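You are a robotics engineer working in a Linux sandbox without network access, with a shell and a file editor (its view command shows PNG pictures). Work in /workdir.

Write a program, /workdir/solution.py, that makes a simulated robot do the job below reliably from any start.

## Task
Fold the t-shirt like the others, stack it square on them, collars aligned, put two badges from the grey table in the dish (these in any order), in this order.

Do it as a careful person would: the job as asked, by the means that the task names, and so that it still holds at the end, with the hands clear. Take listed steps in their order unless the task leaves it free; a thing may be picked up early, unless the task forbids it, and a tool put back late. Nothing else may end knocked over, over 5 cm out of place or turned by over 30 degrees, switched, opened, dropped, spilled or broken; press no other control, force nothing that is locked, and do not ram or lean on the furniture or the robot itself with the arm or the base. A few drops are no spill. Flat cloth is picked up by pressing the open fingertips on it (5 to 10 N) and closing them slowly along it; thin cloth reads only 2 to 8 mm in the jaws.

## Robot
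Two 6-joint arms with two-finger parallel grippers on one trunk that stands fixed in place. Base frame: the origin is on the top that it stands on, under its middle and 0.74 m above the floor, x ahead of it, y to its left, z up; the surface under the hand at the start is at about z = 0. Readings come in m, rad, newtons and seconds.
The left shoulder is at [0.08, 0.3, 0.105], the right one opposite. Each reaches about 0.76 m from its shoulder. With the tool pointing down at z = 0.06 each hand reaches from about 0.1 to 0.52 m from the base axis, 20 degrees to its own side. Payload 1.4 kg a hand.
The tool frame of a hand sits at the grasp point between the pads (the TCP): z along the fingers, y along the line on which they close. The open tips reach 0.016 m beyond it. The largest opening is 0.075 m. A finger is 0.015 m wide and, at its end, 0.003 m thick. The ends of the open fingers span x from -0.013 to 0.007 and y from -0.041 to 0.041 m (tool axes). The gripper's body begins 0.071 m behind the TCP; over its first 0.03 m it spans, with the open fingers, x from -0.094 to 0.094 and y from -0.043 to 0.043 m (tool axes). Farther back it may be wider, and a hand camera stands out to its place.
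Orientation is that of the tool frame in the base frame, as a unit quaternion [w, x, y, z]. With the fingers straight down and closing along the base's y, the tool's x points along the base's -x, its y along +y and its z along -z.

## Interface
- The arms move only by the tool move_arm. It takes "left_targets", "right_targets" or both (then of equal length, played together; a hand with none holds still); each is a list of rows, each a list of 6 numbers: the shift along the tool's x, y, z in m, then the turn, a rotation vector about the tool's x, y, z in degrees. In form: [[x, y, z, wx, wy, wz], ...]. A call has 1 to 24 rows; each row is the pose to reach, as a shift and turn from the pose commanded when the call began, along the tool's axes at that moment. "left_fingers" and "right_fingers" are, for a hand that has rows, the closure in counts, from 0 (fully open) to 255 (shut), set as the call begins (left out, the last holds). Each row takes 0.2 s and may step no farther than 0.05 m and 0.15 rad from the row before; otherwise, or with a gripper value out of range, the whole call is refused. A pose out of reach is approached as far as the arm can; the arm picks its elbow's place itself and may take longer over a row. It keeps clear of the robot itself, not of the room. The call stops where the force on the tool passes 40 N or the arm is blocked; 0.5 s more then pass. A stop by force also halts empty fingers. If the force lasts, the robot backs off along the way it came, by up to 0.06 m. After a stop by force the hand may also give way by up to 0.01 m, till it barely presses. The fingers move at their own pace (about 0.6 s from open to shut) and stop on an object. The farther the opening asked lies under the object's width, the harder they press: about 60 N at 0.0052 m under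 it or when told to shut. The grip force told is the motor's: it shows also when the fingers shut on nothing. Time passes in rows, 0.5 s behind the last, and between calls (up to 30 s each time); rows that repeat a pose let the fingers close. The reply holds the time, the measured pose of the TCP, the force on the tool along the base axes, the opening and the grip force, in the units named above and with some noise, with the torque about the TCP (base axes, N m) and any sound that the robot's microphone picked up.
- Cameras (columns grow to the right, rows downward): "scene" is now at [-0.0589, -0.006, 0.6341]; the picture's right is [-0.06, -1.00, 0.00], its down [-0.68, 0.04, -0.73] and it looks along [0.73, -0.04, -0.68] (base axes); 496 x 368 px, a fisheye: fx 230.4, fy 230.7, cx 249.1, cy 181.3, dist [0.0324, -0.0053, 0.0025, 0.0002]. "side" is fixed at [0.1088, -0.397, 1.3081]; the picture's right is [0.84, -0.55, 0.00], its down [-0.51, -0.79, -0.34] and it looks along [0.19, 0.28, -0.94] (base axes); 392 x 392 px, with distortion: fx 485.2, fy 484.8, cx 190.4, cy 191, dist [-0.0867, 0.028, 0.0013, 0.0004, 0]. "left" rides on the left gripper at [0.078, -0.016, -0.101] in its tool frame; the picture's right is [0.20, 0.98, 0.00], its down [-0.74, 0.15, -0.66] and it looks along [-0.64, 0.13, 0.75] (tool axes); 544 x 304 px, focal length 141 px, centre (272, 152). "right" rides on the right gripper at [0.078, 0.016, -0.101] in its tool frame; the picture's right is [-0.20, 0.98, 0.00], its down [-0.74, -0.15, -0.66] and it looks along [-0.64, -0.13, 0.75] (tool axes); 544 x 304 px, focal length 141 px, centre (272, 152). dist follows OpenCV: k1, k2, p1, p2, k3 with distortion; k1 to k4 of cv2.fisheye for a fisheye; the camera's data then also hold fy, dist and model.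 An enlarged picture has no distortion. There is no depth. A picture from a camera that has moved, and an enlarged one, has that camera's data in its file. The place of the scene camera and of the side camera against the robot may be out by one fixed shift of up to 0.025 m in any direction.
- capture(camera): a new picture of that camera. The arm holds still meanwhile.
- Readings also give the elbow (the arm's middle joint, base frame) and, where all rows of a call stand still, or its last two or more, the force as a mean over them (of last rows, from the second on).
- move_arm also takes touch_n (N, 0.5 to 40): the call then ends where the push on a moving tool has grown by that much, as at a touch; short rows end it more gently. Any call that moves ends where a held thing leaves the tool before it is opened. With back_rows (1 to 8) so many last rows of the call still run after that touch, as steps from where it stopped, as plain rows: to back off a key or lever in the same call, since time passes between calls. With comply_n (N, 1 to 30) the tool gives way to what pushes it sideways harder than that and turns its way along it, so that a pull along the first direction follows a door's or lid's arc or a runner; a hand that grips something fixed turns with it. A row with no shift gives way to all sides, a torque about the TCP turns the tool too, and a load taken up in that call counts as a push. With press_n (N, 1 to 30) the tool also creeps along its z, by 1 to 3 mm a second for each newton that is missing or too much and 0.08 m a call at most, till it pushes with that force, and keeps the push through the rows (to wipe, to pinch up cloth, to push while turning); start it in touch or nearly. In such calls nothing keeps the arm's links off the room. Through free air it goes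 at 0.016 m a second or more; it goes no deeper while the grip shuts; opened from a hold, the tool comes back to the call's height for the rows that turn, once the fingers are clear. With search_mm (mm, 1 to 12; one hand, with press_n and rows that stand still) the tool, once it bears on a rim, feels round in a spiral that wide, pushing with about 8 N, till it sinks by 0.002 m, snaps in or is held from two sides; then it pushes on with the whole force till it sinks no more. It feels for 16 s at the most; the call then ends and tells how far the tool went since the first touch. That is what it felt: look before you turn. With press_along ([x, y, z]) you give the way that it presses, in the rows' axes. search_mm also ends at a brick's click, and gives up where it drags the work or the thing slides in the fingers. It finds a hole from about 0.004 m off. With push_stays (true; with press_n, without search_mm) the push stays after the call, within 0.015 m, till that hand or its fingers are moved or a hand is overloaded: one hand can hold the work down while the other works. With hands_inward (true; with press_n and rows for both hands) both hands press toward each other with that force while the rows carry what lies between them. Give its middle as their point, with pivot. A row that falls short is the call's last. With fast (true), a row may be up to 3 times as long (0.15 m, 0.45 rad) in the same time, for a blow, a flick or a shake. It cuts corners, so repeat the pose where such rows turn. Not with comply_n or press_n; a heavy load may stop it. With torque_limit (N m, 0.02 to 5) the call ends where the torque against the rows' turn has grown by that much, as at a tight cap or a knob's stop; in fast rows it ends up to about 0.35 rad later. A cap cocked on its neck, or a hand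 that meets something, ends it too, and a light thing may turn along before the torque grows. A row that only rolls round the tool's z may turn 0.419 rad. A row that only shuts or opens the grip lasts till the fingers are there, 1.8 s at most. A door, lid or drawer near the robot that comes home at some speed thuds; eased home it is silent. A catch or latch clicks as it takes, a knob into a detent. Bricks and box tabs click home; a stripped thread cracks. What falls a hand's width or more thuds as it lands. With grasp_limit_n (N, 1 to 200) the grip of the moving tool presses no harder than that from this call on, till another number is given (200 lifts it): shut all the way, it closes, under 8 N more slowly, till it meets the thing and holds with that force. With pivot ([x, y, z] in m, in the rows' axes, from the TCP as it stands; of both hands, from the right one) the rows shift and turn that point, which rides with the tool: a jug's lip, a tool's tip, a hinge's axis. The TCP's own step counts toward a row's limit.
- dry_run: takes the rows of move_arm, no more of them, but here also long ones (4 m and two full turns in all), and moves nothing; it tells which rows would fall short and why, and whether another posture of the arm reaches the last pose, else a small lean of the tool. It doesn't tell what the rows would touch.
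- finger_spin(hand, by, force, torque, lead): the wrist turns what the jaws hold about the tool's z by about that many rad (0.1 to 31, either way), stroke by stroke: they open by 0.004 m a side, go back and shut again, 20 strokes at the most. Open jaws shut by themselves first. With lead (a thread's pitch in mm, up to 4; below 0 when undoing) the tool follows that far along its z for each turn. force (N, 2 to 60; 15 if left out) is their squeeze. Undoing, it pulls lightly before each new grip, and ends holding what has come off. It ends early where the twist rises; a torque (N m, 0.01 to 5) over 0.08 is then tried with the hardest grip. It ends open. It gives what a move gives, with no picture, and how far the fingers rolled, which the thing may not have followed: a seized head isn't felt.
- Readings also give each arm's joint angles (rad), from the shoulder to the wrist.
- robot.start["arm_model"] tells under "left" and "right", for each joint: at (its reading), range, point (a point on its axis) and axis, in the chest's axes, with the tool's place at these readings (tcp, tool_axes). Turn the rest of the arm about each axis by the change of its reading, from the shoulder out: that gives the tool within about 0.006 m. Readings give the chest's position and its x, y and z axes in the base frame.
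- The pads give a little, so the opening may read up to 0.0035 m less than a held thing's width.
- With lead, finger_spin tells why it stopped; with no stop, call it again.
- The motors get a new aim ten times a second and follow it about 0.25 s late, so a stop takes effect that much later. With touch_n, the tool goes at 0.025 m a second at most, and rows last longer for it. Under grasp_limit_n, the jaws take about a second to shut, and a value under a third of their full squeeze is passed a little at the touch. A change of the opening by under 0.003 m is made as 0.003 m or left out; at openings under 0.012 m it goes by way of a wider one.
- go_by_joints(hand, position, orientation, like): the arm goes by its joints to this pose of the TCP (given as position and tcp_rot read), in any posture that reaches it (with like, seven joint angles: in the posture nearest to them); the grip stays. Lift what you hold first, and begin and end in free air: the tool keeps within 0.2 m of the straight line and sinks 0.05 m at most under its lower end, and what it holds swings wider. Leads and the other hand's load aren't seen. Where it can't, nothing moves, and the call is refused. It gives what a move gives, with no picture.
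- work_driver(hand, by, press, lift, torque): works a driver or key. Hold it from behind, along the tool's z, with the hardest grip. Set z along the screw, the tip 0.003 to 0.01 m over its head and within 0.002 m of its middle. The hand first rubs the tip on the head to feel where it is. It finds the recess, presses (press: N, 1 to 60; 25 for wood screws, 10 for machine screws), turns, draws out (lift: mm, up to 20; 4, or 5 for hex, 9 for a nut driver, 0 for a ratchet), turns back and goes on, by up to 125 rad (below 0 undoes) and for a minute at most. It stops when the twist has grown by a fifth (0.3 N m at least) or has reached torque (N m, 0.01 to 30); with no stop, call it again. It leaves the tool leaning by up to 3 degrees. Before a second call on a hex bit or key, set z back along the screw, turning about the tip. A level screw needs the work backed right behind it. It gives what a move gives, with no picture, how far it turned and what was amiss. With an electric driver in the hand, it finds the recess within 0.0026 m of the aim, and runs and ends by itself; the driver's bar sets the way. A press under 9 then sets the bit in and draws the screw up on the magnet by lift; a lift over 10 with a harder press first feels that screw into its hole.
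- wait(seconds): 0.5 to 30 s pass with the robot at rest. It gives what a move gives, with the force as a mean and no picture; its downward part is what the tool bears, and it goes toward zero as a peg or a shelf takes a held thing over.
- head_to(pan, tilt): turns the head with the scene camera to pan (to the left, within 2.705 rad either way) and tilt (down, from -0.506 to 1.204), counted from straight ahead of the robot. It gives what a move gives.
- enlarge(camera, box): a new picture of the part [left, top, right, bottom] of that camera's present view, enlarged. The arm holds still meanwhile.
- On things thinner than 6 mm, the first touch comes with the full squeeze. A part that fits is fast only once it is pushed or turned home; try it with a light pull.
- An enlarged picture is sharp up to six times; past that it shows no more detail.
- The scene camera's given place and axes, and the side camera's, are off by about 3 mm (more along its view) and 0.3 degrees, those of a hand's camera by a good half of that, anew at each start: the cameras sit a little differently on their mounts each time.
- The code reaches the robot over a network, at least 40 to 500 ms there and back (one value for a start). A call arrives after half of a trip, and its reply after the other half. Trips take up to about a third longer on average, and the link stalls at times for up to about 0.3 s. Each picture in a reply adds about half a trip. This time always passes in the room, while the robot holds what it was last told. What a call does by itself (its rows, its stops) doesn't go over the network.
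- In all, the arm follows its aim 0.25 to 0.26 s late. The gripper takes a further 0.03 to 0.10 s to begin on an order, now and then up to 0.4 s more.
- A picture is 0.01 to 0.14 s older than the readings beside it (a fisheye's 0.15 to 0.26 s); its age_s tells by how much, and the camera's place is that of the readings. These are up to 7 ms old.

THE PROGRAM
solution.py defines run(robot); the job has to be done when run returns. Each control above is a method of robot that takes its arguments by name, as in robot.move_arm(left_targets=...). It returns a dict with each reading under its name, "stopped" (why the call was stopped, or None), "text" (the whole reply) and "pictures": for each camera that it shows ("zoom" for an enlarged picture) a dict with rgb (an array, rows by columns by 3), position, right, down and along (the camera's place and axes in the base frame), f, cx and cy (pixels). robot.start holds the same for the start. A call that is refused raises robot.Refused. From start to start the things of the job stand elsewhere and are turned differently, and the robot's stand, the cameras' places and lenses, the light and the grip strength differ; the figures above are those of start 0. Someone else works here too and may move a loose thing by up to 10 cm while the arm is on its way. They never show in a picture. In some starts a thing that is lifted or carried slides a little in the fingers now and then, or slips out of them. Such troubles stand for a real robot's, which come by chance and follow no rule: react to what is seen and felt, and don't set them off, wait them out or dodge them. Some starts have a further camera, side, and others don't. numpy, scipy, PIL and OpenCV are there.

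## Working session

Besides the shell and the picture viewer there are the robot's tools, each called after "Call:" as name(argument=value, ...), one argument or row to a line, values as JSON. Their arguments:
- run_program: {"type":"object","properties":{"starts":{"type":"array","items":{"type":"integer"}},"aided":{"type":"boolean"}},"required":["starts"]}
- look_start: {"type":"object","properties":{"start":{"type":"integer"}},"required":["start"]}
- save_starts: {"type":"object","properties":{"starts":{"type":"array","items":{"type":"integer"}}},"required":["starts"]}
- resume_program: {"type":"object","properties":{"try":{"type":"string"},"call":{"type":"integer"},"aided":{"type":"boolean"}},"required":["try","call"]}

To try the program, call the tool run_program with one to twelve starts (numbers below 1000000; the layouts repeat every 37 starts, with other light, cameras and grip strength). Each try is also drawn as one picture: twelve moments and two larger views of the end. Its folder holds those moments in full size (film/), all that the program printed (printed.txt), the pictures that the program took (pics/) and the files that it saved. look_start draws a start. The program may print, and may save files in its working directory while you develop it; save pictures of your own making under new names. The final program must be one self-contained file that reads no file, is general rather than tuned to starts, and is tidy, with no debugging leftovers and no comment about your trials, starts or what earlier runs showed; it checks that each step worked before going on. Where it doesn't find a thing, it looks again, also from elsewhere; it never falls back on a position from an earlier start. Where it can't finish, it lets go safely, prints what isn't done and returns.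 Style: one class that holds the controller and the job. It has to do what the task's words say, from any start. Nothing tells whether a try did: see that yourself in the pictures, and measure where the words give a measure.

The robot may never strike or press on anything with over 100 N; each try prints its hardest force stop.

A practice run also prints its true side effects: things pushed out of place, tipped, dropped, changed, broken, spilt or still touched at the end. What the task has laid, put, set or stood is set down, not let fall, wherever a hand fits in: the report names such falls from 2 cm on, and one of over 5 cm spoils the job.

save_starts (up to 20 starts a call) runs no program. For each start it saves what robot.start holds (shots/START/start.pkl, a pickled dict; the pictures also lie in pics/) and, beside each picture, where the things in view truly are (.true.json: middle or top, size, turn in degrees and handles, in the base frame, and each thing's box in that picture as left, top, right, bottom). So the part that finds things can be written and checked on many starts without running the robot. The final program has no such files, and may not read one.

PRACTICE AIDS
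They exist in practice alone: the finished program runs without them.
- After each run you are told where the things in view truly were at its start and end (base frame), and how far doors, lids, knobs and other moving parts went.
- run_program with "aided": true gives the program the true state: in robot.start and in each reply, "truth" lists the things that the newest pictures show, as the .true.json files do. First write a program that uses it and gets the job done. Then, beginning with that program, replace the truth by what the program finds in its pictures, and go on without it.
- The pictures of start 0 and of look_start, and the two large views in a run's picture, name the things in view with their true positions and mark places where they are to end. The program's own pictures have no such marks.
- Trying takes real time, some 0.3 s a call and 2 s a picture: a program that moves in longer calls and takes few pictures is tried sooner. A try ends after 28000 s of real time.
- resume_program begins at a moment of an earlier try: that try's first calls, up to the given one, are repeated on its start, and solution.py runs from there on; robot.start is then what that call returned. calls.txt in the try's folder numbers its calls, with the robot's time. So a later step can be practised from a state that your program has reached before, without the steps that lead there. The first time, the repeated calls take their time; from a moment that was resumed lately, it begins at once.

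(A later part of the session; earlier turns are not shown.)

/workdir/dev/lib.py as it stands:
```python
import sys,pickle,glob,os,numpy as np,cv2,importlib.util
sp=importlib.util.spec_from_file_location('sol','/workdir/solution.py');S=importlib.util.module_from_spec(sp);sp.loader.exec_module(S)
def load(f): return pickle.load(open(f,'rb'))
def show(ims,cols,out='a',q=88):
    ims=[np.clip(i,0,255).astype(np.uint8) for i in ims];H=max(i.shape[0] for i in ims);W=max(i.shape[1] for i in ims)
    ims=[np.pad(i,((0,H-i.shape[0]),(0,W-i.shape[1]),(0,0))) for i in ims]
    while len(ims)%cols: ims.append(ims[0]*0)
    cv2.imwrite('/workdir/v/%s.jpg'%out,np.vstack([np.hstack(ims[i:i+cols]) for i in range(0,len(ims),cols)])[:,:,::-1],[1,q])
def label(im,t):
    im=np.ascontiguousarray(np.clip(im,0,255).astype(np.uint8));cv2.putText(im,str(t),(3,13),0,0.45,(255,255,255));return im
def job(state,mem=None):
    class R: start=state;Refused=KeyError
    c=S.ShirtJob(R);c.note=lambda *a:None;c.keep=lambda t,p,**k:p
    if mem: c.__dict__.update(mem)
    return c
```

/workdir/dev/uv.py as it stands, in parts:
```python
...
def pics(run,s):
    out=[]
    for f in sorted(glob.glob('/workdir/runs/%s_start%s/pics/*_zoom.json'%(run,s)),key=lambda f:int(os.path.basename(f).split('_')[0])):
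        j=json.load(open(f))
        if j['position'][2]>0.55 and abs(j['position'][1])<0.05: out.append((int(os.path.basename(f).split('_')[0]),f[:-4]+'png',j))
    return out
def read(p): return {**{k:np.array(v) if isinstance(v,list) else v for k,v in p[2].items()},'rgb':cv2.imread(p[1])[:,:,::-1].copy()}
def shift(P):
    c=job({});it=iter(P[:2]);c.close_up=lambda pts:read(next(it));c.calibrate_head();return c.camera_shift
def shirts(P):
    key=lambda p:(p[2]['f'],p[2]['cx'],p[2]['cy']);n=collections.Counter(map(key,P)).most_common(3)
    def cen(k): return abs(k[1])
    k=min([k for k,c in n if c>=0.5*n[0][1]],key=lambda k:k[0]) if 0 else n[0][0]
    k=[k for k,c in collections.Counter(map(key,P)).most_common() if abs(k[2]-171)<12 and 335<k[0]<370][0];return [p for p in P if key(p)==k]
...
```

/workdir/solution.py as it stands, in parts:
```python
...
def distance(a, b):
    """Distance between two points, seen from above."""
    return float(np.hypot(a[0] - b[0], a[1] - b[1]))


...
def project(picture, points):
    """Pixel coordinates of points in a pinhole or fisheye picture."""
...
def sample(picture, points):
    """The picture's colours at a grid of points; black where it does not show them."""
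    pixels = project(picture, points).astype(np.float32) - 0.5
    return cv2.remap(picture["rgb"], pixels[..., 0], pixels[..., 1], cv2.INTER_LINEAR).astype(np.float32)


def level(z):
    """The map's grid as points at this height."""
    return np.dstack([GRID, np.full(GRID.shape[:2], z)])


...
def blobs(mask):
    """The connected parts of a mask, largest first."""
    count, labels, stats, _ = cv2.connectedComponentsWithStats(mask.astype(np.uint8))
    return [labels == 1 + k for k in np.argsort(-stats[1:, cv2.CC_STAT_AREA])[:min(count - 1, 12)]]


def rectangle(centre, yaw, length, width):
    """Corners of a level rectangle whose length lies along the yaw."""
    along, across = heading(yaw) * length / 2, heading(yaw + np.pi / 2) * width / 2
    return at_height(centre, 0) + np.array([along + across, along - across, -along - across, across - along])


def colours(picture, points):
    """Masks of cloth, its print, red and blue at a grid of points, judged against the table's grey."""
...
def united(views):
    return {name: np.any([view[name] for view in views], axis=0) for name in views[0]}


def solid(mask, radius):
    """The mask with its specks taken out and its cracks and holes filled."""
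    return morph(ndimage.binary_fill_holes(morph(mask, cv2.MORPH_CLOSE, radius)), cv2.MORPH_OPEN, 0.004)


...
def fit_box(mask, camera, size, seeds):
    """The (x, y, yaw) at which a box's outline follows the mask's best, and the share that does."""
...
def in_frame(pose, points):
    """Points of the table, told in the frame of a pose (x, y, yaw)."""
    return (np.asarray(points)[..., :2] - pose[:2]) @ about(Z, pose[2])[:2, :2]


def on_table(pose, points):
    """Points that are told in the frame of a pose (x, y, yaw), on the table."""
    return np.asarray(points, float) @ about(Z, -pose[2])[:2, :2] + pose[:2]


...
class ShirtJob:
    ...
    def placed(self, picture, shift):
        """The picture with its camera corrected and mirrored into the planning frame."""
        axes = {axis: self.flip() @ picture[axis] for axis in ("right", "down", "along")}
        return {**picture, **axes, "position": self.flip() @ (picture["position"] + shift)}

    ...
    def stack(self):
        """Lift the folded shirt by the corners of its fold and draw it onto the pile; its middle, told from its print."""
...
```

Call:
run_program(
  starts=[1042,1111,1199,1284,1335,1426,1497,1563,1664,1730],
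)

```text
start 1042: the program ran to its end; ended at 1364 s after 840 calls; force stops 0; side effects: none; picture: runs/066_start1042/film.png
truly, at the start (base frame, m): yellow t-shirt middle [0.263, -0.038, 0.022], its own corners (two of the hem, then the upper outer ends) [[0.316, -0.019, 0.003], [0.259, -0.043, 0.002], [0.236, 0.027, 0.001], [0.297, -0.156, 0.002]], the middle of its top edge [0.214, -0.069, 0.002], 22% lying open; badge middle [0.416, -0.609, 0.008], turned 145.0 degrees; badge dish top [0.145, -0.516, 0.004], turned -31.0 degrees; badge middle [0.42, -0.301, 0.008], turned -175.0 degrees; folded yellow t-shirt middle [0.315, 0.256, 0.052], turned 114.0 degrees; dish middle [0.145, -0.516, 0.015], turned -31.0 degrees; folded yellow t-shirt middle [0.312, 0.254, 0.031], turned 115.0 degrees; folded yellow t-shirt middle [0.315, 0.26, 0.01], turned 112.0 degrees; fire extinguisher middle [0.801, 0.459, 0.07], turned 0.0 degrees
truly, at the end (base frame, m): yellow t-shirt middle [0.318, 0.254, 0.078], its own corners (two of the hem, then the upper outer ends) [[0.299, 0.207, 0.074], [0.292, 0.268, 0.068], [0.276, 0.213, 0.071], [0.312, 0.225, 0.07]], the middle of its top edge [0.204, 0.212, 0.064], 28% lying open; badge middle [0.119, -0.503, 0.012], turned 60.0 degrees; badge dish top [0.145, -0.516, 0.004], turned -31.0 degrees; badge middle [0.164, -0.53, 0.012], turned 59.0 degrees; folded yellow t-shirt middle [0.309, 0.251, 0.052], turned 109.0 degrees; folded yellow t-shirt middle [0.307, 0.252, 0.031], turned 110.0 degrees; folded yellow t-shirt middle [0.309, 0.252, 0.01], turned 110.0 degrees; dish middle [0.145, -0.516, 0.015], turned -31.0 degrees
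fold_and_stack: the shirt is not folded neatly

start 1111: the program ran to its end; ended at 586 s after 390 calls; force stops 0; side effects: none; picture: runs/066_start1111/film.png
truly, at the start (base frame, m): yellow t-shirt middle [0.327, 0.207, 0.022], its own corners (two of the hem, then the upper outer ends) [[0.366, 0.247, 0.003], [0.325, 0.2, 0.002], [0.274, 0.253, 0.001], [0.409, 0.115, 0.001]], the middle of its top edge [0.296, 0.158, 0.002], 21% lying open; badge middle [0.219, -0.21, 0.008], turned 29.0 degrees; badge dish top [0.24, -0.051, 0.004], turned -53.0 degrees; badge middle [0.348, -0.262, 0.008], turned 105.0 degrees; dish middle [0.24, -0.051, 0.015], turned -53.0 degrees; folded yellow t-shirt middle [0.286, 0.646, 0.052], turned 63.0 degrees; folded yellow t-shirt middle [0.281, 0.64, 0.031], turned 64.0 degrees; folded yellow t-shirt middle [0.289, 0.643, 0.01], turned 62.0 degrees
truly, at the end (base frame, m): yellow t-shirt middle [0.276, 0.624, 0.077], its own corners (two of the hem, then the upper outer ends) [[0.199, 0.648, 0.076], [0.235, 0.656, 0.072], [0.26, 0.697, 0.072], [0.2, 0.58, 0.075]], the middle of its top edge [0.184, 0.677, 0.064], 27% lying open; badge middle [0.256, -0.06, 0.012], turned -145.0 degrees; badge dish top [0.243, -0.045, 0.004], turned -55.0 degrees; badge middle [0.226, -0.025, 0.012], turned 33.0 degrees; dish middle [0.243, -0.045, 0.015], turned -55.0 degrees; folded yellow t-shirt middle [0.271, 0.624, 0.052], turned 58.0 degrees; folded yellow t-shirt middle [0.273, 0.623, 0.031], turned 57.0 degrees; folded yellow t-shirt middle [0.273, 0.623, 0.01], turned 57.0 degrees

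start 1199: the program ran to its end; ended at 968 s after 629 calls; force stops 0; side effects: none; picture: runs/066_start1199/film.png
truly, at the start (base frame, m): yellow t-shirt middle [0.405, 0.165, 0.022], its own corners (two of the hem, then the upper outer ends) [[0.458, 0.182, 0.003], [0.4, 0.16, 0.002], [0.38, 0.231, 0.001], [0.433, 0.046, 0.002]], the middle of its top edge [0.354, 0.137, 0.002], 22% lying open; badge middle [0.538, -0.196, 0.008], turned 137.0 degrees; badge dish top [0.252, -0.226, 0.004], turned 128.0 degrees; badge middle [0.504, -0.104, 0.008], turned -70.0 degrees; folded yellow t-shirt middle [0.379, 0.425, 0.052], turned 65.0 degrees; folded yellow t-shirt middle [0.373, 0.42, 0.031], turned 66.0 degrees; folded yellow t-shirt middle [0.381, 0.422, 0.01], turned 64.0 degrees; dish middle [0.252, -0.226, 0.015], turned 128.0 degrees
truly, at the end (base frame, m): yellow t-shirt middle [0.393, 0.428, 0.077], its own corners (two of the hem, then the upper outer ends) [[0.331, 0.441, 0.068], [0.361, 0.474, 0.074], [0.387, 0.497, 0.077], [0.325, 0.401, 0.072]], the middle of its top edge [0.297, 0.483, 0.064], 25% lying open; badge middle [0.234, -0.205, 0.012], turned -145.0 degrees; badge dish top [0.256, -0.226, 0.004], turned 127.0 degrees; badge middle [0.27, -0.246, 0.012], turned -144.0 degrees; folded yellow t-shirt middle [0.386, 0.427, 0.052], turned 62.0 degrees; folded yellow t-shirt middle [0.386, 0.42, 0.031], turned 62.0 degrees; dish middle [0.256, -0.226, 0.015], turned 127.0 degrees; folded yellow t-shirt middle [0.389, 0.418, 0.01], turned 62.0 degrees

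start 1284: the program ran to its end; ended at 861 s after 546 calls; force stops 0; side effects: none; picture: runs/066_start1284/film.png
truly, at the start (base frame, m): yellow t-shirt middle [0.23, -0.252, 0.022], its own corners (two of the hem, then the upper outer ends) [[0.184, -0.284, 0.003], [0.233, -0.245, 0.002], [0.273, -0.307, 0.001], [0.166, -0.147, 0.002]], the middle of its top edge [0.268, -0.209, 0.002], 22% lying open; badge middle [0.155, 0.149, 0.008], turned -168.0 degrees; badge dish top [0.481, 0.26, 0.004], turned 132.0 degrees; badge middle [0.153, 0.057, 0.008], turned -4.0 degrees; dish middle [0.481, 0.26, 0.015], turned 132.0 degrees; folded yellow t-shirt middle [0.258, -0.571, 0.052], turned -78.0 degrees; folded yellow t-shirt middle [0.263, -0.561, 0.031], turned -77.0 degrees; folded yellow t-shirt middle [0.26, -0.567, 0.01], turned -79.0 degrees
truly, at the end (base frame, m): yellow t-shirt middle [0.224, -0.573, 0.076], its own corners (two of the hem, then the upper outer ends) [[0.303, -0.504, 0.074], [0.243, -0.565, 0.071], [0.264, -0.611, 0.075], [0.254, -0.506, 0.072]], the middle of its top edge [0.33, -0.532, 0.064], 28% lying open; badge middle [0.46, 0.282, 0.012], turned -135.0 degrees; badge dish top [0.48, 0.265, 0.004], turned 135.0 degrees; badge middle [0.495, 0.244, 0.012], turned 44.0 degrees; dish middle [0.48, 0.265, 0.015], turned 135.0 degrees; folded yellow t-shirt middle [0.236, -0.571, 0.052], turned -73.0 degrees; folded yellow t-shirt middle [0.243, -0.57, 0.031], turned -74.0 degrees; folded yellow t-shirt middle [0.243, -0.57, 0.01], turned -74.0 degrees

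start 1335: the program ran to its end; ended at 579 s after 367 calls; force stops 0; side effects: none; picture: runs/066_start1335/film.png
truly, at the start (base frame, m): yellow t-shirt middle [0.447, 0.047, 0.022], its own corners (two of the hem, then the upper outer ends) [[0.497, 0.071, 0.003], [0.443, 0.041, 0.002], [0.414, 0.109, 0.001], [0.493, -0.067, 0.002]], the middle of its top edge [0.402, 0.011, 0.002], 22% lying open; badge middle [0.462, -0.165, 0.008], turned 119.0 degrees; badge dish top [0.278, -0.208, 0.004], turned 83.0 degrees; badge middle [0.162, -0.005, 0.008], turned 105.0 degrees; dish middle [0.278, -0.208, 0.015], turned 83.0 degrees; folded yellow t-shirt middle [0.283, 0.433, 0.052], turned 101.0 degrees; folded yellow t-shirt middle [0.277, 0.422, 0.031], turned 102.0 degrees; folded yellow t-shirt middle [0.281, 0.429, 0.01], turned 100.0 degrees
truly, at the end (base frame, m): yellow t-shirt middle [0.301, 0.441, 0.079], its own corners (two of the hem, then the upper outer ends) [[0.23, 0.408, 0.074], [0.279, 0.471, 0.08], [0.252, 0.435, 0.08], [0.258, 0.381, 0.072]], the middle of its top edge [0.193, 0.424, 0.065], 28% lying open; badge middle [0.269, -0.233, 0.012], turned -5.0 degrees; badge dish top [0.273, -0.207, 0.004], turned 83.0 degrees; badge middle [0.275, -0.183, 0.012], turned 174.0 degrees; folded yellow t-shirt middle [0.294, 0.438, 0.052], turned 94.0 degrees; folded yellow t-shirt middle [0.29, 0.435, 0.031], turned 95.0 degrees; dish middle [0.273, -0.207, 0.015], turned 83.0 degrees; folded yellow t-shirt middle [0.292, 0.436, 0.01], turned 94.0 degrees

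start 1426: the program ran to its end; ended at 598 s after 423 calls; force stops 0; side effects: none; picture: runs/066_start1426/film.png
truly, at the start (base frame, m): yellow t-shirt middle [0.289, -0.139, 0.022], its own corners (two of the hem, then the upper outer ends) [[0.34, -0.116, 0.003], [0.285, -0.145, 0.002], [0.257, -0.077, 0.001], [0.332, -0.254, 0.002]], the middle of its top edge [0.243, -0.174, 0.002], 22% lying open; badge middle [0.285, -0.534, 0.008], turned -165.0 degrees; badge dish top [0.104, -0.546, 0.004], turned -5.0 degrees; badge middle [0.455, -0.304, 0.008], turned -90.0 degrees; dish middle [0.104, -0.546, 0.015], turned -5.0 degrees; folded yellow t-shirt middle [0.292, 0.211, 0.052], turned 90.0 degrees; folded yellow t-shirt middle [0.284, 0.205, 0.031], turned 92.0 degrees; folded yellow t-shirt middle [0.292, 0.213, 0.01], turned 89.0 degrees; fire extinguisher middle [0.751, 0.409, 0.07], turned 0.0 degrees
truly, at the end (base frame, m): yellow t-shirt middle [0.316, 0.218, 0.076], its own corners (two of the hem, then the upper outer ends) [[0.281, 0.217, 0.07], [0.281, 0.236, 0.071], [0.265, 0.235, 0.067], [0.256, 0.221, 0.078]], the middle of its top edge [0.206, 0.184, 0.064], 30% lying open; badge middle [0.076, -0.545, 0.012], turned -94.0 degrees; badge dish top [0.104, -0.546, 0.004], turned -5.0 degrees; badge middle [0.127, -0.548, 0.012], turned 85.0 degrees; folded yellow t-shirt middle [0.309, 0.217, 0.052], turned 96.0 degrees; folded yellow t-shirt middle [0.304, 0.216, 0.031], turned 96.0 degrees; folded yellow t-shirt middle [0.304, 0.219, 0.01], turned 96.0 degrees; dish middle [0.104, -0.546, 0.015], turned -5.0 degrees

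start 1497: the program ran to its end; ended at 442 s after 312 calls; force stops 0; side effects: none; picture: runs/066_start1497/film.png
truly, at the start (base frame, m): yellow t-shirt middle [0.35, 0.209, 0.022], its own corners (two of the hem, then the upper outer ends) [[0.398, 0.238, 0.003], [0.347, 0.203, 0.002], [0.311, 0.267, 0.001], [0.406, 0.099, 0.002]], the middle of its top edge [0.308, 0.169, 0.002], 22% lying open; badge middle [0.24, 0.022, 0.008], turned -14.0 degrees; badge dish top [0.383, -0.138, 0.004], turned 115.0 degrees; badge middle [0.457, 0.0, 0.008], turned 127.0 degrees; dish middle [0.383, -0.138, 0.015], turned 115.0 degrees; folded yellow t-shirt middle [0.303, 0.599, 0.052], turned 122.0 degrees; folded yellow t-shirt middle [0.302, 0.596, 0.031], turned 123.0 degrees; folded yellow t-shirt middle [0.303, 0.605, 0.01], turned 121.0 degrees
truly, at the end (base frame, m): yellow t-shirt middle [0.328, 0.613, 0.077], its own corners (two of the hem, then the upper outer ends) [[0.277, 0.548, 0.083], [0.26, 0.606, 0.072], [0.29, 0.678, 0.073], [0.336, 0.516, 0.078]], the middle of its top edge [0.235, 0.561, 0.064], 28% lying open; badge middle [0.398, -0.164, 0.012], turned 25.0 degrees; badge dish top [0.388, -0.141, 0.004], turned 115.0 degrees; badge middle [0.376, -0.118, 0.012], turned 23.0 degrees; dish middle [0.388, -0.141, 0.015], turned 115.0 degrees; folded yellow t-shirt middle [0.319, 0.605, 0.052], turned 122.0 degrees; folded yellow t-shirt middle [0.314, 0.606, 0.031], turned 122.0 degrees; folded yellow t-shirt middle [0.317, 0.608, 0.01], turned 122.0 degrees

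start 1563: the program ran to its end; ended at 985 s after 661 calls; force stops 0; side effects: none; picture: runs/066_start1563/film.png
truly, at the start (base frame, m): yellow t-shirt middle [0.399, -0.103, 0.022], its own corners (two of the hem, then the upper outer ends) [[0.452, -0.084, 0.003], [0.395, -0.108, 0.002], [0.372, -0.038, 0.001], [0.432, -0.221, 0.002]], the middle of its top edge [0.35, -0.133, 0.002], 22% lying open; badge middle [0.154, -0.676, 0.008], turned 17.0 degrees; badge dish top [0.039, -0.483, 0.004], turned 168.0 degrees; badge middle [0.428, -0.451, 0.008], turned -17.0 degrees; folded yellow t-shirt middle [0.4, 0.265, 0.052], turned 58.0 degrees; folded yellow t-shirt middle [0.395, 0.26, 0.031], turned 59.0 degrees; folded yellow t-shirt middle [0.403, 0.262, 0.01], turned 57.0 degrees; dish middle [0.039, -0.483, 0.015], turned 168.0 degrees
truly, at the end (base frame, m): yellow t-shirt middle [0.43, 0.254, 0.075], its own corners (two of the hem, then the upper outer ends) [[0.337, 0.279, 0.075], [0.389, 0.366, 0.067], [0.425, 0.329, 0.072], [0.389, 0.252, 0.069]], the middle of its top edge [0.321, 0.304, 0.068], 31% lying open; badge middle [0.066, -0.487, 0.012], turned -104.0 degrees; badge dish top [0.039, -0.483, 0.004], turned 168.0 degrees; badge middle [0.016, -0.473, 0.012], turned 76.0 degrees; folded yellow t-shirt middle [0.417, 0.261, 0.052], turned 57.0 degrees; folded yellow t-shirt middle [0.416, 0.262, 0.031], turned 59.0 degrees; folded yellow t-shirt middle [0.416, 0.262, 0.01], turned 59.0 degrees; dish middle [0.039, -0.483, 0.015], turned 168.0 degrees
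fold_and_stack: the shirt does not lie square on the pile

start 1664: the program ran to its end; ended at 909 s after 598 calls; force stops 0; side effects: none; picture: runs/066_start1664/film.png
truly, at the start (base frame, m): yellow t-shirt middle [0.339, 0.086, 0.022], its own corners (two of the hem, then the upper outer ends) [[0.388, 0.112, 0.003], [0.335, 0.08, 0.002], [0.303, 0.146, 0.001], [0.388, -0.027, 0.002]], the middle of its top edge [0.295, 0.049, 0.002], 22% lying open; badge middle [0.262, -0.33, 0.008], turned -42.0 degrees; badge dish top [0.515, -0.143, 0.004], turned -80.0 degrees; badge middle [0.17, -0.424, 0.008], turned -34.0 degrees; folded yellow t-shirt middle [0.286, 0.48, 0.052], turned 66.0 degrees; folded yellow t-shirt middle [0.281, 0.476, 0.031], turned 67.0 degrees; folded yellow t-shirt middle [0.289, 0.477, 0.01], turned 65.0 degrees
truly, at the end (base frame, m): yellow t-shirt middle [0.291, 0.487, 0.078], its own corners (two of the hem, then the upper outer ends) [[0.179, 0.494, 0.069], [0.236, 0.546, 0.075], [0.27, 0.526, 0.073], [0.267, 0.504, 0.074]], the middle of its top edge [0.192, 0.536, 0.078], 27% lying open; badge middle [0.511, -0.122, 0.012], turned 7.0 degrees; badge dish top [0.515, -0.146, 0.004], turned -81.0 degrees; badge middle [0.52, -0.175, 0.012], turned 8.0 degrees; folded yellow t-shirt middle [0.286, 0.481, 0.052], turned 64.0 degrees; folded yellow t-shirt middle [0.284, 0.479, 0.031], turned 66.0 degrees; folded yellow t-shirt middle [0.285, 0.479, 0.01], turned 66.0 degrees; dish middle [0.515, -0.146, 0.015], turned -81.0 degrees

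start 1730: the program ran to its end; ended at 922 s after 602 calls; force stops 0; side effects: none; picture: runs/066_start1730/film.png
truly, at the start (base frame, m): yellow t-shirt middle [0.361, 0.221, 0.022], its own corners (two of the hem, then the upper outer ends) [[0.415, 0.235, 0.003], [0.356, 0.216, 0.002], [0.341, 0.288, 0.001], [0.383, 0.1, 0.002]], the middle of its top edge [0.31, 0.195, 0.002], 22% lying open; badge middle [0.491, -0.043, 0.008], turned 160.0 degrees; badge dish top [0.477, -0.173, 0.004], turned -134.0 degrees; badge middle [0.239, 0.092, 0.008], turned -28.0 degrees; dish middle [0.477, -0.173, 0.015], turned -134.0 degrees; folded yellow t-shirt middle [0.341, 0.486, 0.052], turned 84.0 degrees; folded yellow t-shirt middle [0.335, 0.485, 0.031], turned 86.0 degrees; folded yellow t-shirt middle [0.341, 0.493, 0.01], turned 83.0 degrees
truly, at the end (base frame, m): yellow t-shirt middle [0.354, 0.495, 0.077], its own corners (two of the hem, then the upper outer ends) [[0.27, 0.487, 0.074], [0.298, 0.528, 0.075], [0.312, 0.514, 0.076], [0.292, 0.465, 0.082]], the middle of its top edge [0.246, 0.498, 0.064], 29% lying open; badge middle [0.494, -0.153, 0.012], turned 137.0 degrees; badge dish top [0.479, -0.17, 0.004], turned -133.0 degrees; badge middle [0.462, -0.19, 0.012], turned 133.0 degrees; folded yellow t-shirt middle [0.347, 0.493, 0.052], turned 78.0 degrees; folded yellow t-shirt middle [0.342, 0.498, 0.031], turned 80.0 degrees; folded yellow t-shirt middle [0.344, 0.497, 0.01], turned 79.0 degrees; dish middle [0.479, -0.17, 0.015], turned -133.0 degrees
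fold_in_half: the fingers caught no cloth
fold_and_stack: the shirt is not folded neatly
```

```bash
cd /workdir/dev && cat > tu.py <<'EOF'
from uv import *
T={1042:([0.318,0.254],[[0.299,0.207,0.074],[0.292,0.268,0.068],[0.276,0.213,0.071],[0.312,0.225,0.07],[0.204,0.212,0.064]],[0.309,0.251,109],[0.315,0.256,114]),
1111:([0.276,0.624],[[0.199,0.648,0.076],[0.235,0.656,0.072],[0.26,0.697,0.072],[0.2,0.58,0.075],[0.184,0.677,0.064]],[0.271,0.624,58],[0.286,0.646,63]),
1199:([0.393,0.428],[[0.331,0.441,0.068],[0.361,0.474,0.074],[0.387,0.497,0.077],[0.325,0.401,0.072],[0.297,0.483,0.064]],[0.386,0.427,62],[0.379,0.425,65]),
1284:([0.224,-0.573],[[0.303,-0.504,0.074],[0.243,-0.565,0.071],[0.264,-0.611,0.075],[0.254,-0.506,0.072],[0.33,-0.532,0.064]],[0.236,-0.571,-73],[0.258,-0.571,-78]),
1335:([0.301,0.441],[[0.23,0.408,0.074],[0.279,0.471,0.08],[0.252,0.435,0.08],[0.258,0.381,0.072],[0.193,0.424,0.065]],[0.294,0.438,94],[0.283,0.433,101]),
1426:([0.316,0.218],[[0.281,0.217,0.07],[0.281,0.236,0.071],[0.265,0.235,0.067],[0.256,0.221,0.078],[0.206,0.184,0.064]],[0.309,0.217,96],[0.292,0.211,90]),
1497:([0.328,0.613],[[0.277,0.548,0.083],[0.26,0.606,0.072],[0.29,0.678,0.073],[0.336,0.516,0.078],[0.235,0.561,0.064]],[0.319,0.605,122],[0.303,0.599,122]),
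1563:([0.43,0.254],[[0.337,0.279,0.075],[0.389,0.366,0.067],[0.425,0.329,0.072],[0.389,0.252,0.069],[0.321,0.304,0.068]],[0.417,0.261,57],[0.4,0.265,58]),
1664:([0.291,0.487],[[0.179,0.494,0.069],[0.236,0.546,0.075],[0.27,0.526,0.073],[0.267,0.504,0.074],[0.192,0.536,0.078]],[0.286,0.481,64],[0.286,0.48,66]),
1730:([0.354,0.495],[[0.27,0.487,0.074],[0.298,0.528,0.075],[0.312,0.514,0.076],[0.292,0.465,0.082],[0.246,0.498,0.064]],[0.347,0.493,78],[0.341,0.486,84])}
r=0.001;g=np.stack(np.meshgrid(np.arange(0.16,-0.16,-r),np.arange(0.16,-0.16,-r),indexing='ij'),-1)
ims=[];ims2=[]
for s,(m,C,p,p0) in T.items():
    pose=np.array([p[0],p[1],np.radians(p[2]-90)]);C=np.array(C)
    print(s,'pile moved %.0f mm'%(1e3*S.distance(p,p0)),'mid',(S.in_frame(pose,np.array(m))*1000).round(),'pts',np.c_[S.in_frame(pose,C)*1000,C[:,2]*1000].round().astype(int).tolist())
    P=pics('066',s);sh=shift(P);last=shirts(P)[-1][0];mm=-1 if s%37 in(21,25,26) else 1;c=job({});c.mirror=mm
    after=[q for q in P if q[0]>last];A=c.placed(read(after[0]),sh)
    B=[q for q in P if q[0]<last][-3:];B=[c.placed(read(q),sh) for q in B if q[2]['f']==B[-1][2]['f']]
    cl=S.solid(S.united([S.colours(b,S.level(0)) for b in B])['cloth'],0.004)
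    pile,q=S.fit_box(cl,A['position'],S.PILE,[np.array([x,y,t]) for x in(0.38,0.41) for y in(0.22,0.26,0.3) for t in(-0.15,0.1)])
    out={}
    for z in (0.066,0.082):
        L=S.level(z);M=S.colours(A,L);red=S.sample(A,L)[...,0];loc=S.in_frame(pile,S.GRID);core=(np.abs(loc)<0.07).all(-1)&M['cloth']
        out[z]=loc[S.blobs(S.solid(M['cloth']&(red>0.78*np.median(red[core])),0.004)&(np.abs(loc)<0.16).all(-1))[0]]
    lo,hi=out[0.066],out[0.082];ri,le,ne,fa=1e3*np.array([-lo[:,1].min(),hi[:,1].max(),-lo[:,0].min(),hi[:,0].max()])
    print('    q%.2f right %.0f left %.0f width %.0f | near %.0f far %.0f length %.0f'%(q,ri,le,ri+le,ne,fa,ne+fa))
    im=S.sample(A,np.dstack([S.on_table(pile,g.reshape(-1,2)).reshape(g.shape),np.full(g.shape[:2],0.074)]));im=label(im*(150/max(np.median(im),40)),s)
    for k,col in((0,(0,0,255)),(0.015,(255,0,0))):
        cv2.rectangle(im,(int((0.16-0.0945-k)/r),int((0.16-0.1145-k)/r)),(int((0.16+0.0945+k)/r),int((0.16+0.1145+k)/r)),col,1)
    ims.append(im)
    Z=[q for q in after if 380<q[2]['f']<720 and q[0]<after[0][0]+140];best=None
    for q in Z:
        pic=read(q);pic['position']=pic['position']+sh;px=S.project(pic,np.array([[*pose[:2],0.04]]))[0];h,w=pic['rgb'].shape[:2]
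        if abs(px[0]/w-0.5)<0.07 and abs(px[1]/h-0.5)<0.09:
            im=S.sample(pic,np.dstack([S.on_table(pose,g.reshape(-1,2)).reshape(g.shape),np.full(g.shape[:2],0.078)]));y=(im[...,2]<0.55*im[...,1]).mean()
            if best is None or y>best[0]-0.02: best=y,label(im*(150/max(np.median(im),40)),'%s last %d'%(s,q[0]))
    im=best[1] if best else ims[-1]*0
    for k,col in((0,(0,0,255)),(0.015,(255,0,0))):
        cv2.rectangle(im,(int((0.16-0.0945-k)/r),int((0.16-0.1145-k)/r)),(int((0.16+0.0945+k)/r),int((0.16+0.1145+k)/r)),col,1)
    ims2.append(im)
show(ims[:5]+ims2[:5]+ims[5:]+ims2[5:],5,'a')
EOF
rm -f ../v/a.jpg; timeout 200 python3 tu.py; cmp ../solution.py ../runs/066_start1042/solution.py && echo same; grep -n "#" ../solution.py | grep -v -- "-----" | head -40; grep -nE "open\(|pickle|truth|note\(|keep\(" ../solution.py
```

```text
1042 pile moved 8 mm mid [ 9. -0.] pts [[-24, -38, 74], [-11, 22, 68], [-44, -25, 71], [-6, -26, 70], [-112, -3, 64]]
    q0.97 right 99 left 93 width 192 | near 118 far 109 length 227
1111 pile moved 27 mm mid [4. 3.] pts [[-74, -18, 76], [-47, 8, 72], [-48, 56, 72], [-37, -75, 75], [-102, -1, 64]]
    q0.97 right 105 left 91 width 196 | near 114 far 104 length 219
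1199 pile moved 7 mm mid [6. 4.] pts [[-55, -13, 68], [-44, 30, 74], [-32, 62, 77], [-42, -52, 72], [-105, 8, 64]]
    q0.97 right 101 left 88 width 189 | near 112 far 104 length 216
1284 pile moved 22 mm mid [12. -2.] pts [[-84, -44, 74], [-8, -4, 71], [-15, 46, 75], [-36, -57, 72], [-101, -10, 64]]
    q0.90 right 113 left 91 width 204 | near 111 far 106 length 217
1335 pile moved 12 mm mid [7. 3.] pts [[-66, -25, 74], [-13, 34, 80], [-42, 0, 80], [-40, -54, 72], [-102, -7, 65]]
    q0.97 right 104 left 102 width 206 | near 109 far 110 length 219
1426 pile moved 18 mm mid [7. 0.] pts [[-28, 3, 70], [-26, 22, 71], [-42, 23, 67], [-52, 10, 78], [-106, -22, 64]]
    q0.80 right 116 left 96 width 212 | near 116 far 111 length 227
1497 pile moved 17 mm mid [12.  2.] pts [[-66, -26, 83], [-50, 32, 72], [14, 77, 73], [-33, -84, 78], [-95, 7, 64]]
    q0.97 right 106 left 99 width 205 | near 106 far 113 length 219
1563 pile moved 17 mm mid [15.  1.] pts [[-77, -28, 75], [-81, 73, 67], [-30, 61, 72], [-19, -23, 69], [-104, -16, 68]]
    q0.97 right 111 left 95 width 206 | near 117 far 110 length 227
1664 pile moved 1 mm mid [2. 8.] pts [[-102, -35, 69], [-73, 37, 75], [-34, 33, 73], [-27, 12, 74], [-109, 8, 78]]
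    q0.97 right 101 left 100 width 202 | near 103 far 102 length 205
1730 pile moved 9 mm mid [6. 3.] pts [[-74, -22, 74], [-55, 24, 75], [-39, 13, 76], [-48, -39, 82], [-100, -16, 64]]
    q1.00 right 107 left 105 width 211 | near 116 far 106 length 222
same
20:# The arms: joint ranges without the fixed joint, the fingers' widest opening, and the links.
26:HOME = np.array([0.34, 0.0, 0.131])     # from an arm's base: where its readings are true, with the tool pointing down
27:JOINT_DOUBT = np.array([0.006, 0.015, 0.02, 0.06, 0.04, 0.07])   # by how much the joints' readings may be out
28:# Balls (x, y, z in the tool's axes, radius) round the half-open fingers, the camera, the gripper and the wrist.
32:ROW_TIME, BRISK = 0.2, 0.225    # the highest speed at which rows need not be fast ones
34:# Pictures are redrawn as maps of the table on this grid of x (rows) and y (columns).
40:# The four bolt holes at the inner end of the left arm's foot plate, and poses from which its hand camera sees
41:# them (radius, azimuth, height, pitch, lean, roll).
46:# Length, width and height of the rigid things.
52:# Where the hands wait (radius, azimuth, height, pitch), to leave other parts of the table in view.
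55:WORK_WIDTH = 0.58               # of the strip of table that unfolding the shirt takes
56:PILE_MARGIN = 0.011             # by how much the pile's bulk passes the outline that it shows
57:PACKAGE_HEIGHT = 0.018          # of the folded shirt
58:TIPS = 0.024                    # height of the TCP when the open fingertips are about to touch
60:# The flat shirt's outline: from the hem's middle toward the collar, and across.
63:HEM_SPAN = 0.28                 # between the hands when they hold the hem taut
64:# How the hem is laid down sideways: x, y and height of its middle, its turn, and the hands' pitch.
68:# The pile is slid in strokes that are planned over a lattice of poses (x, y, yaw).
73:MOST_LAYS = 24                  # how often the shirt is lifted and laid down before one try at unfolding it is given up
74:# What a step raises when it fails, or when a part of the shirt that it measures is missing from the picture.
457:        self.arm_errors = dict.fromkeys(HANDS, (np.zeros(6), np.zeros(3)))    # offsets of the joints, and their home shift
460:        self.middle = 0.0           # y of the line along which the shirt is laid out
461:        self.pile = None            # (x, y, yaw) of the pile as last seen
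462:        self.pile_home = None       # where the pile lay before it was moved
463:        self.push_height = 0.0285   # of the TCP when the fingertips clear the table and meet the pile's lowest shirt
464:        self.dish_home = None       # where the dish stood before it was moved
465:        self.dish_yaw = 0.0         # followed from look to look, as the dish's two ends are alike
466:        self.cloth_middle = None    # of the shirt as last seen
468:        self.pile_by_print = None   # the pile's pose, told from the print of the shirt that was stacked on it
```

View /workdir/v/a.jpg

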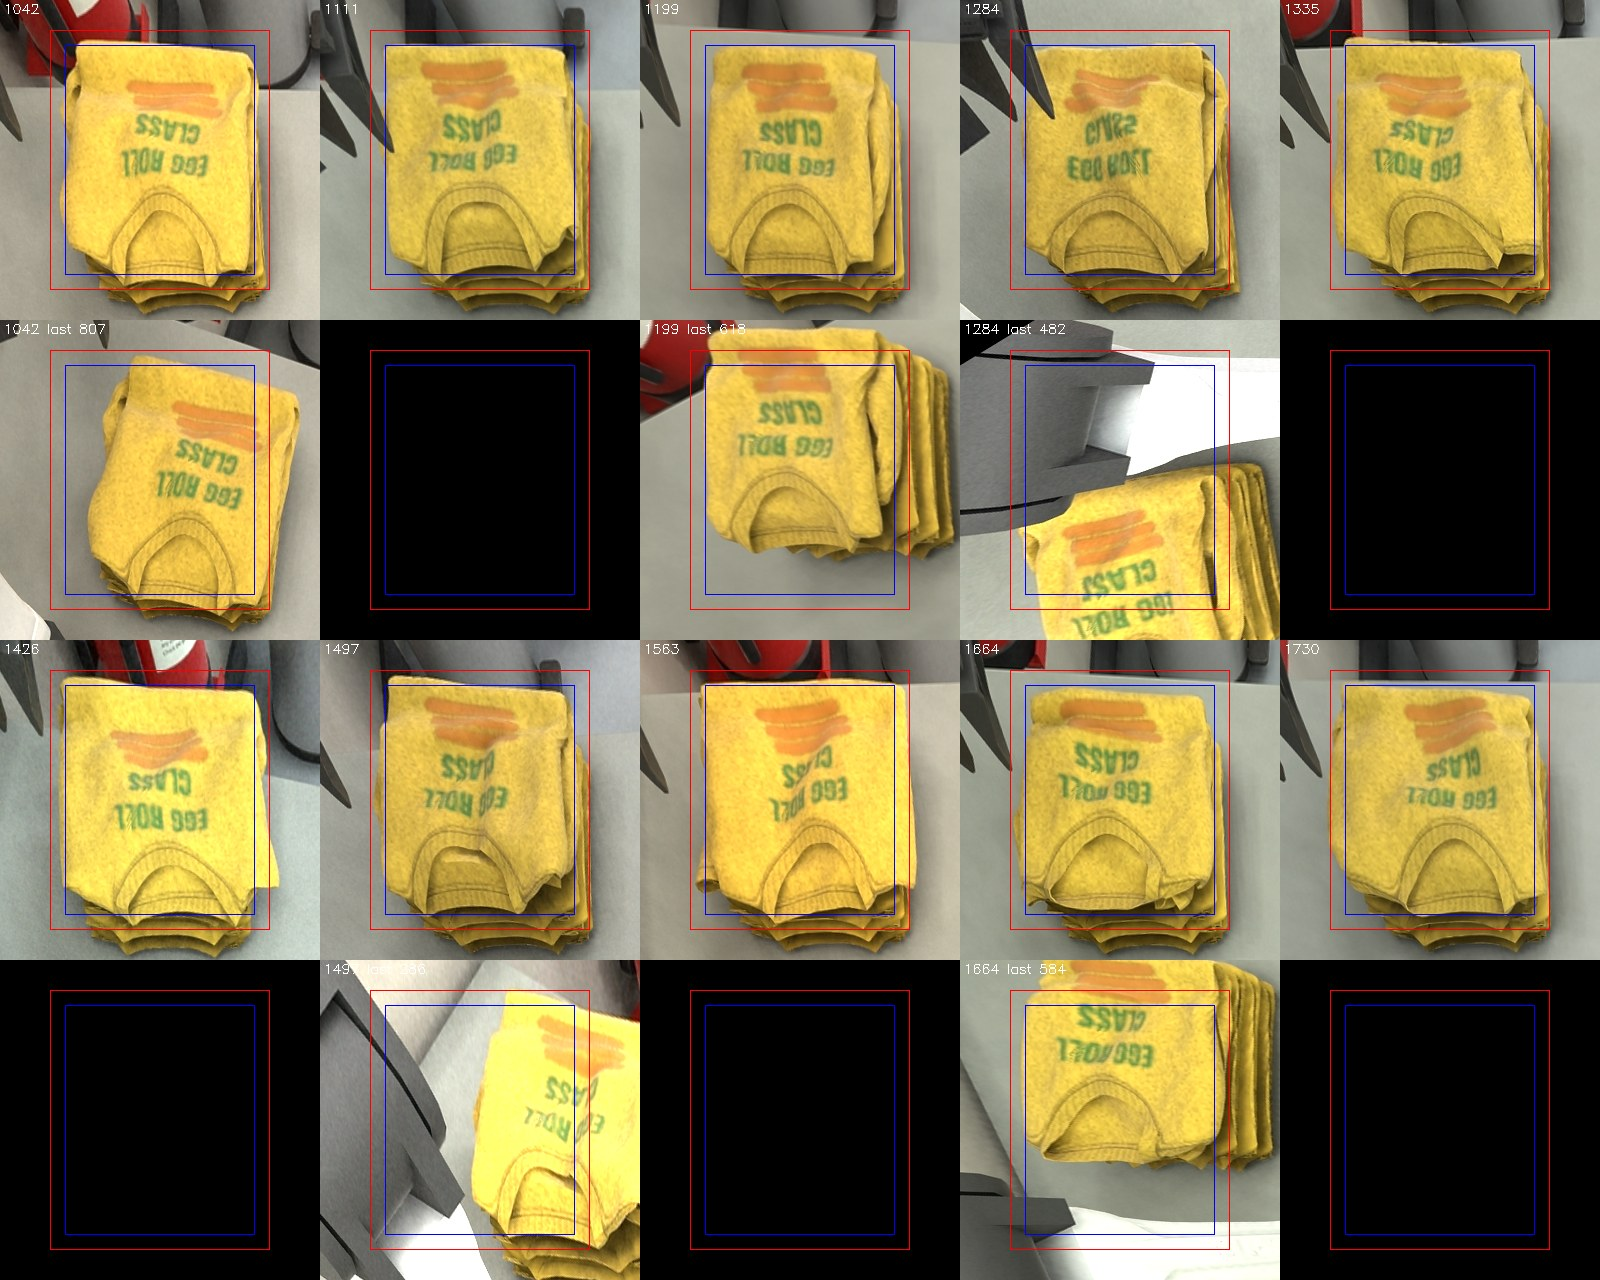

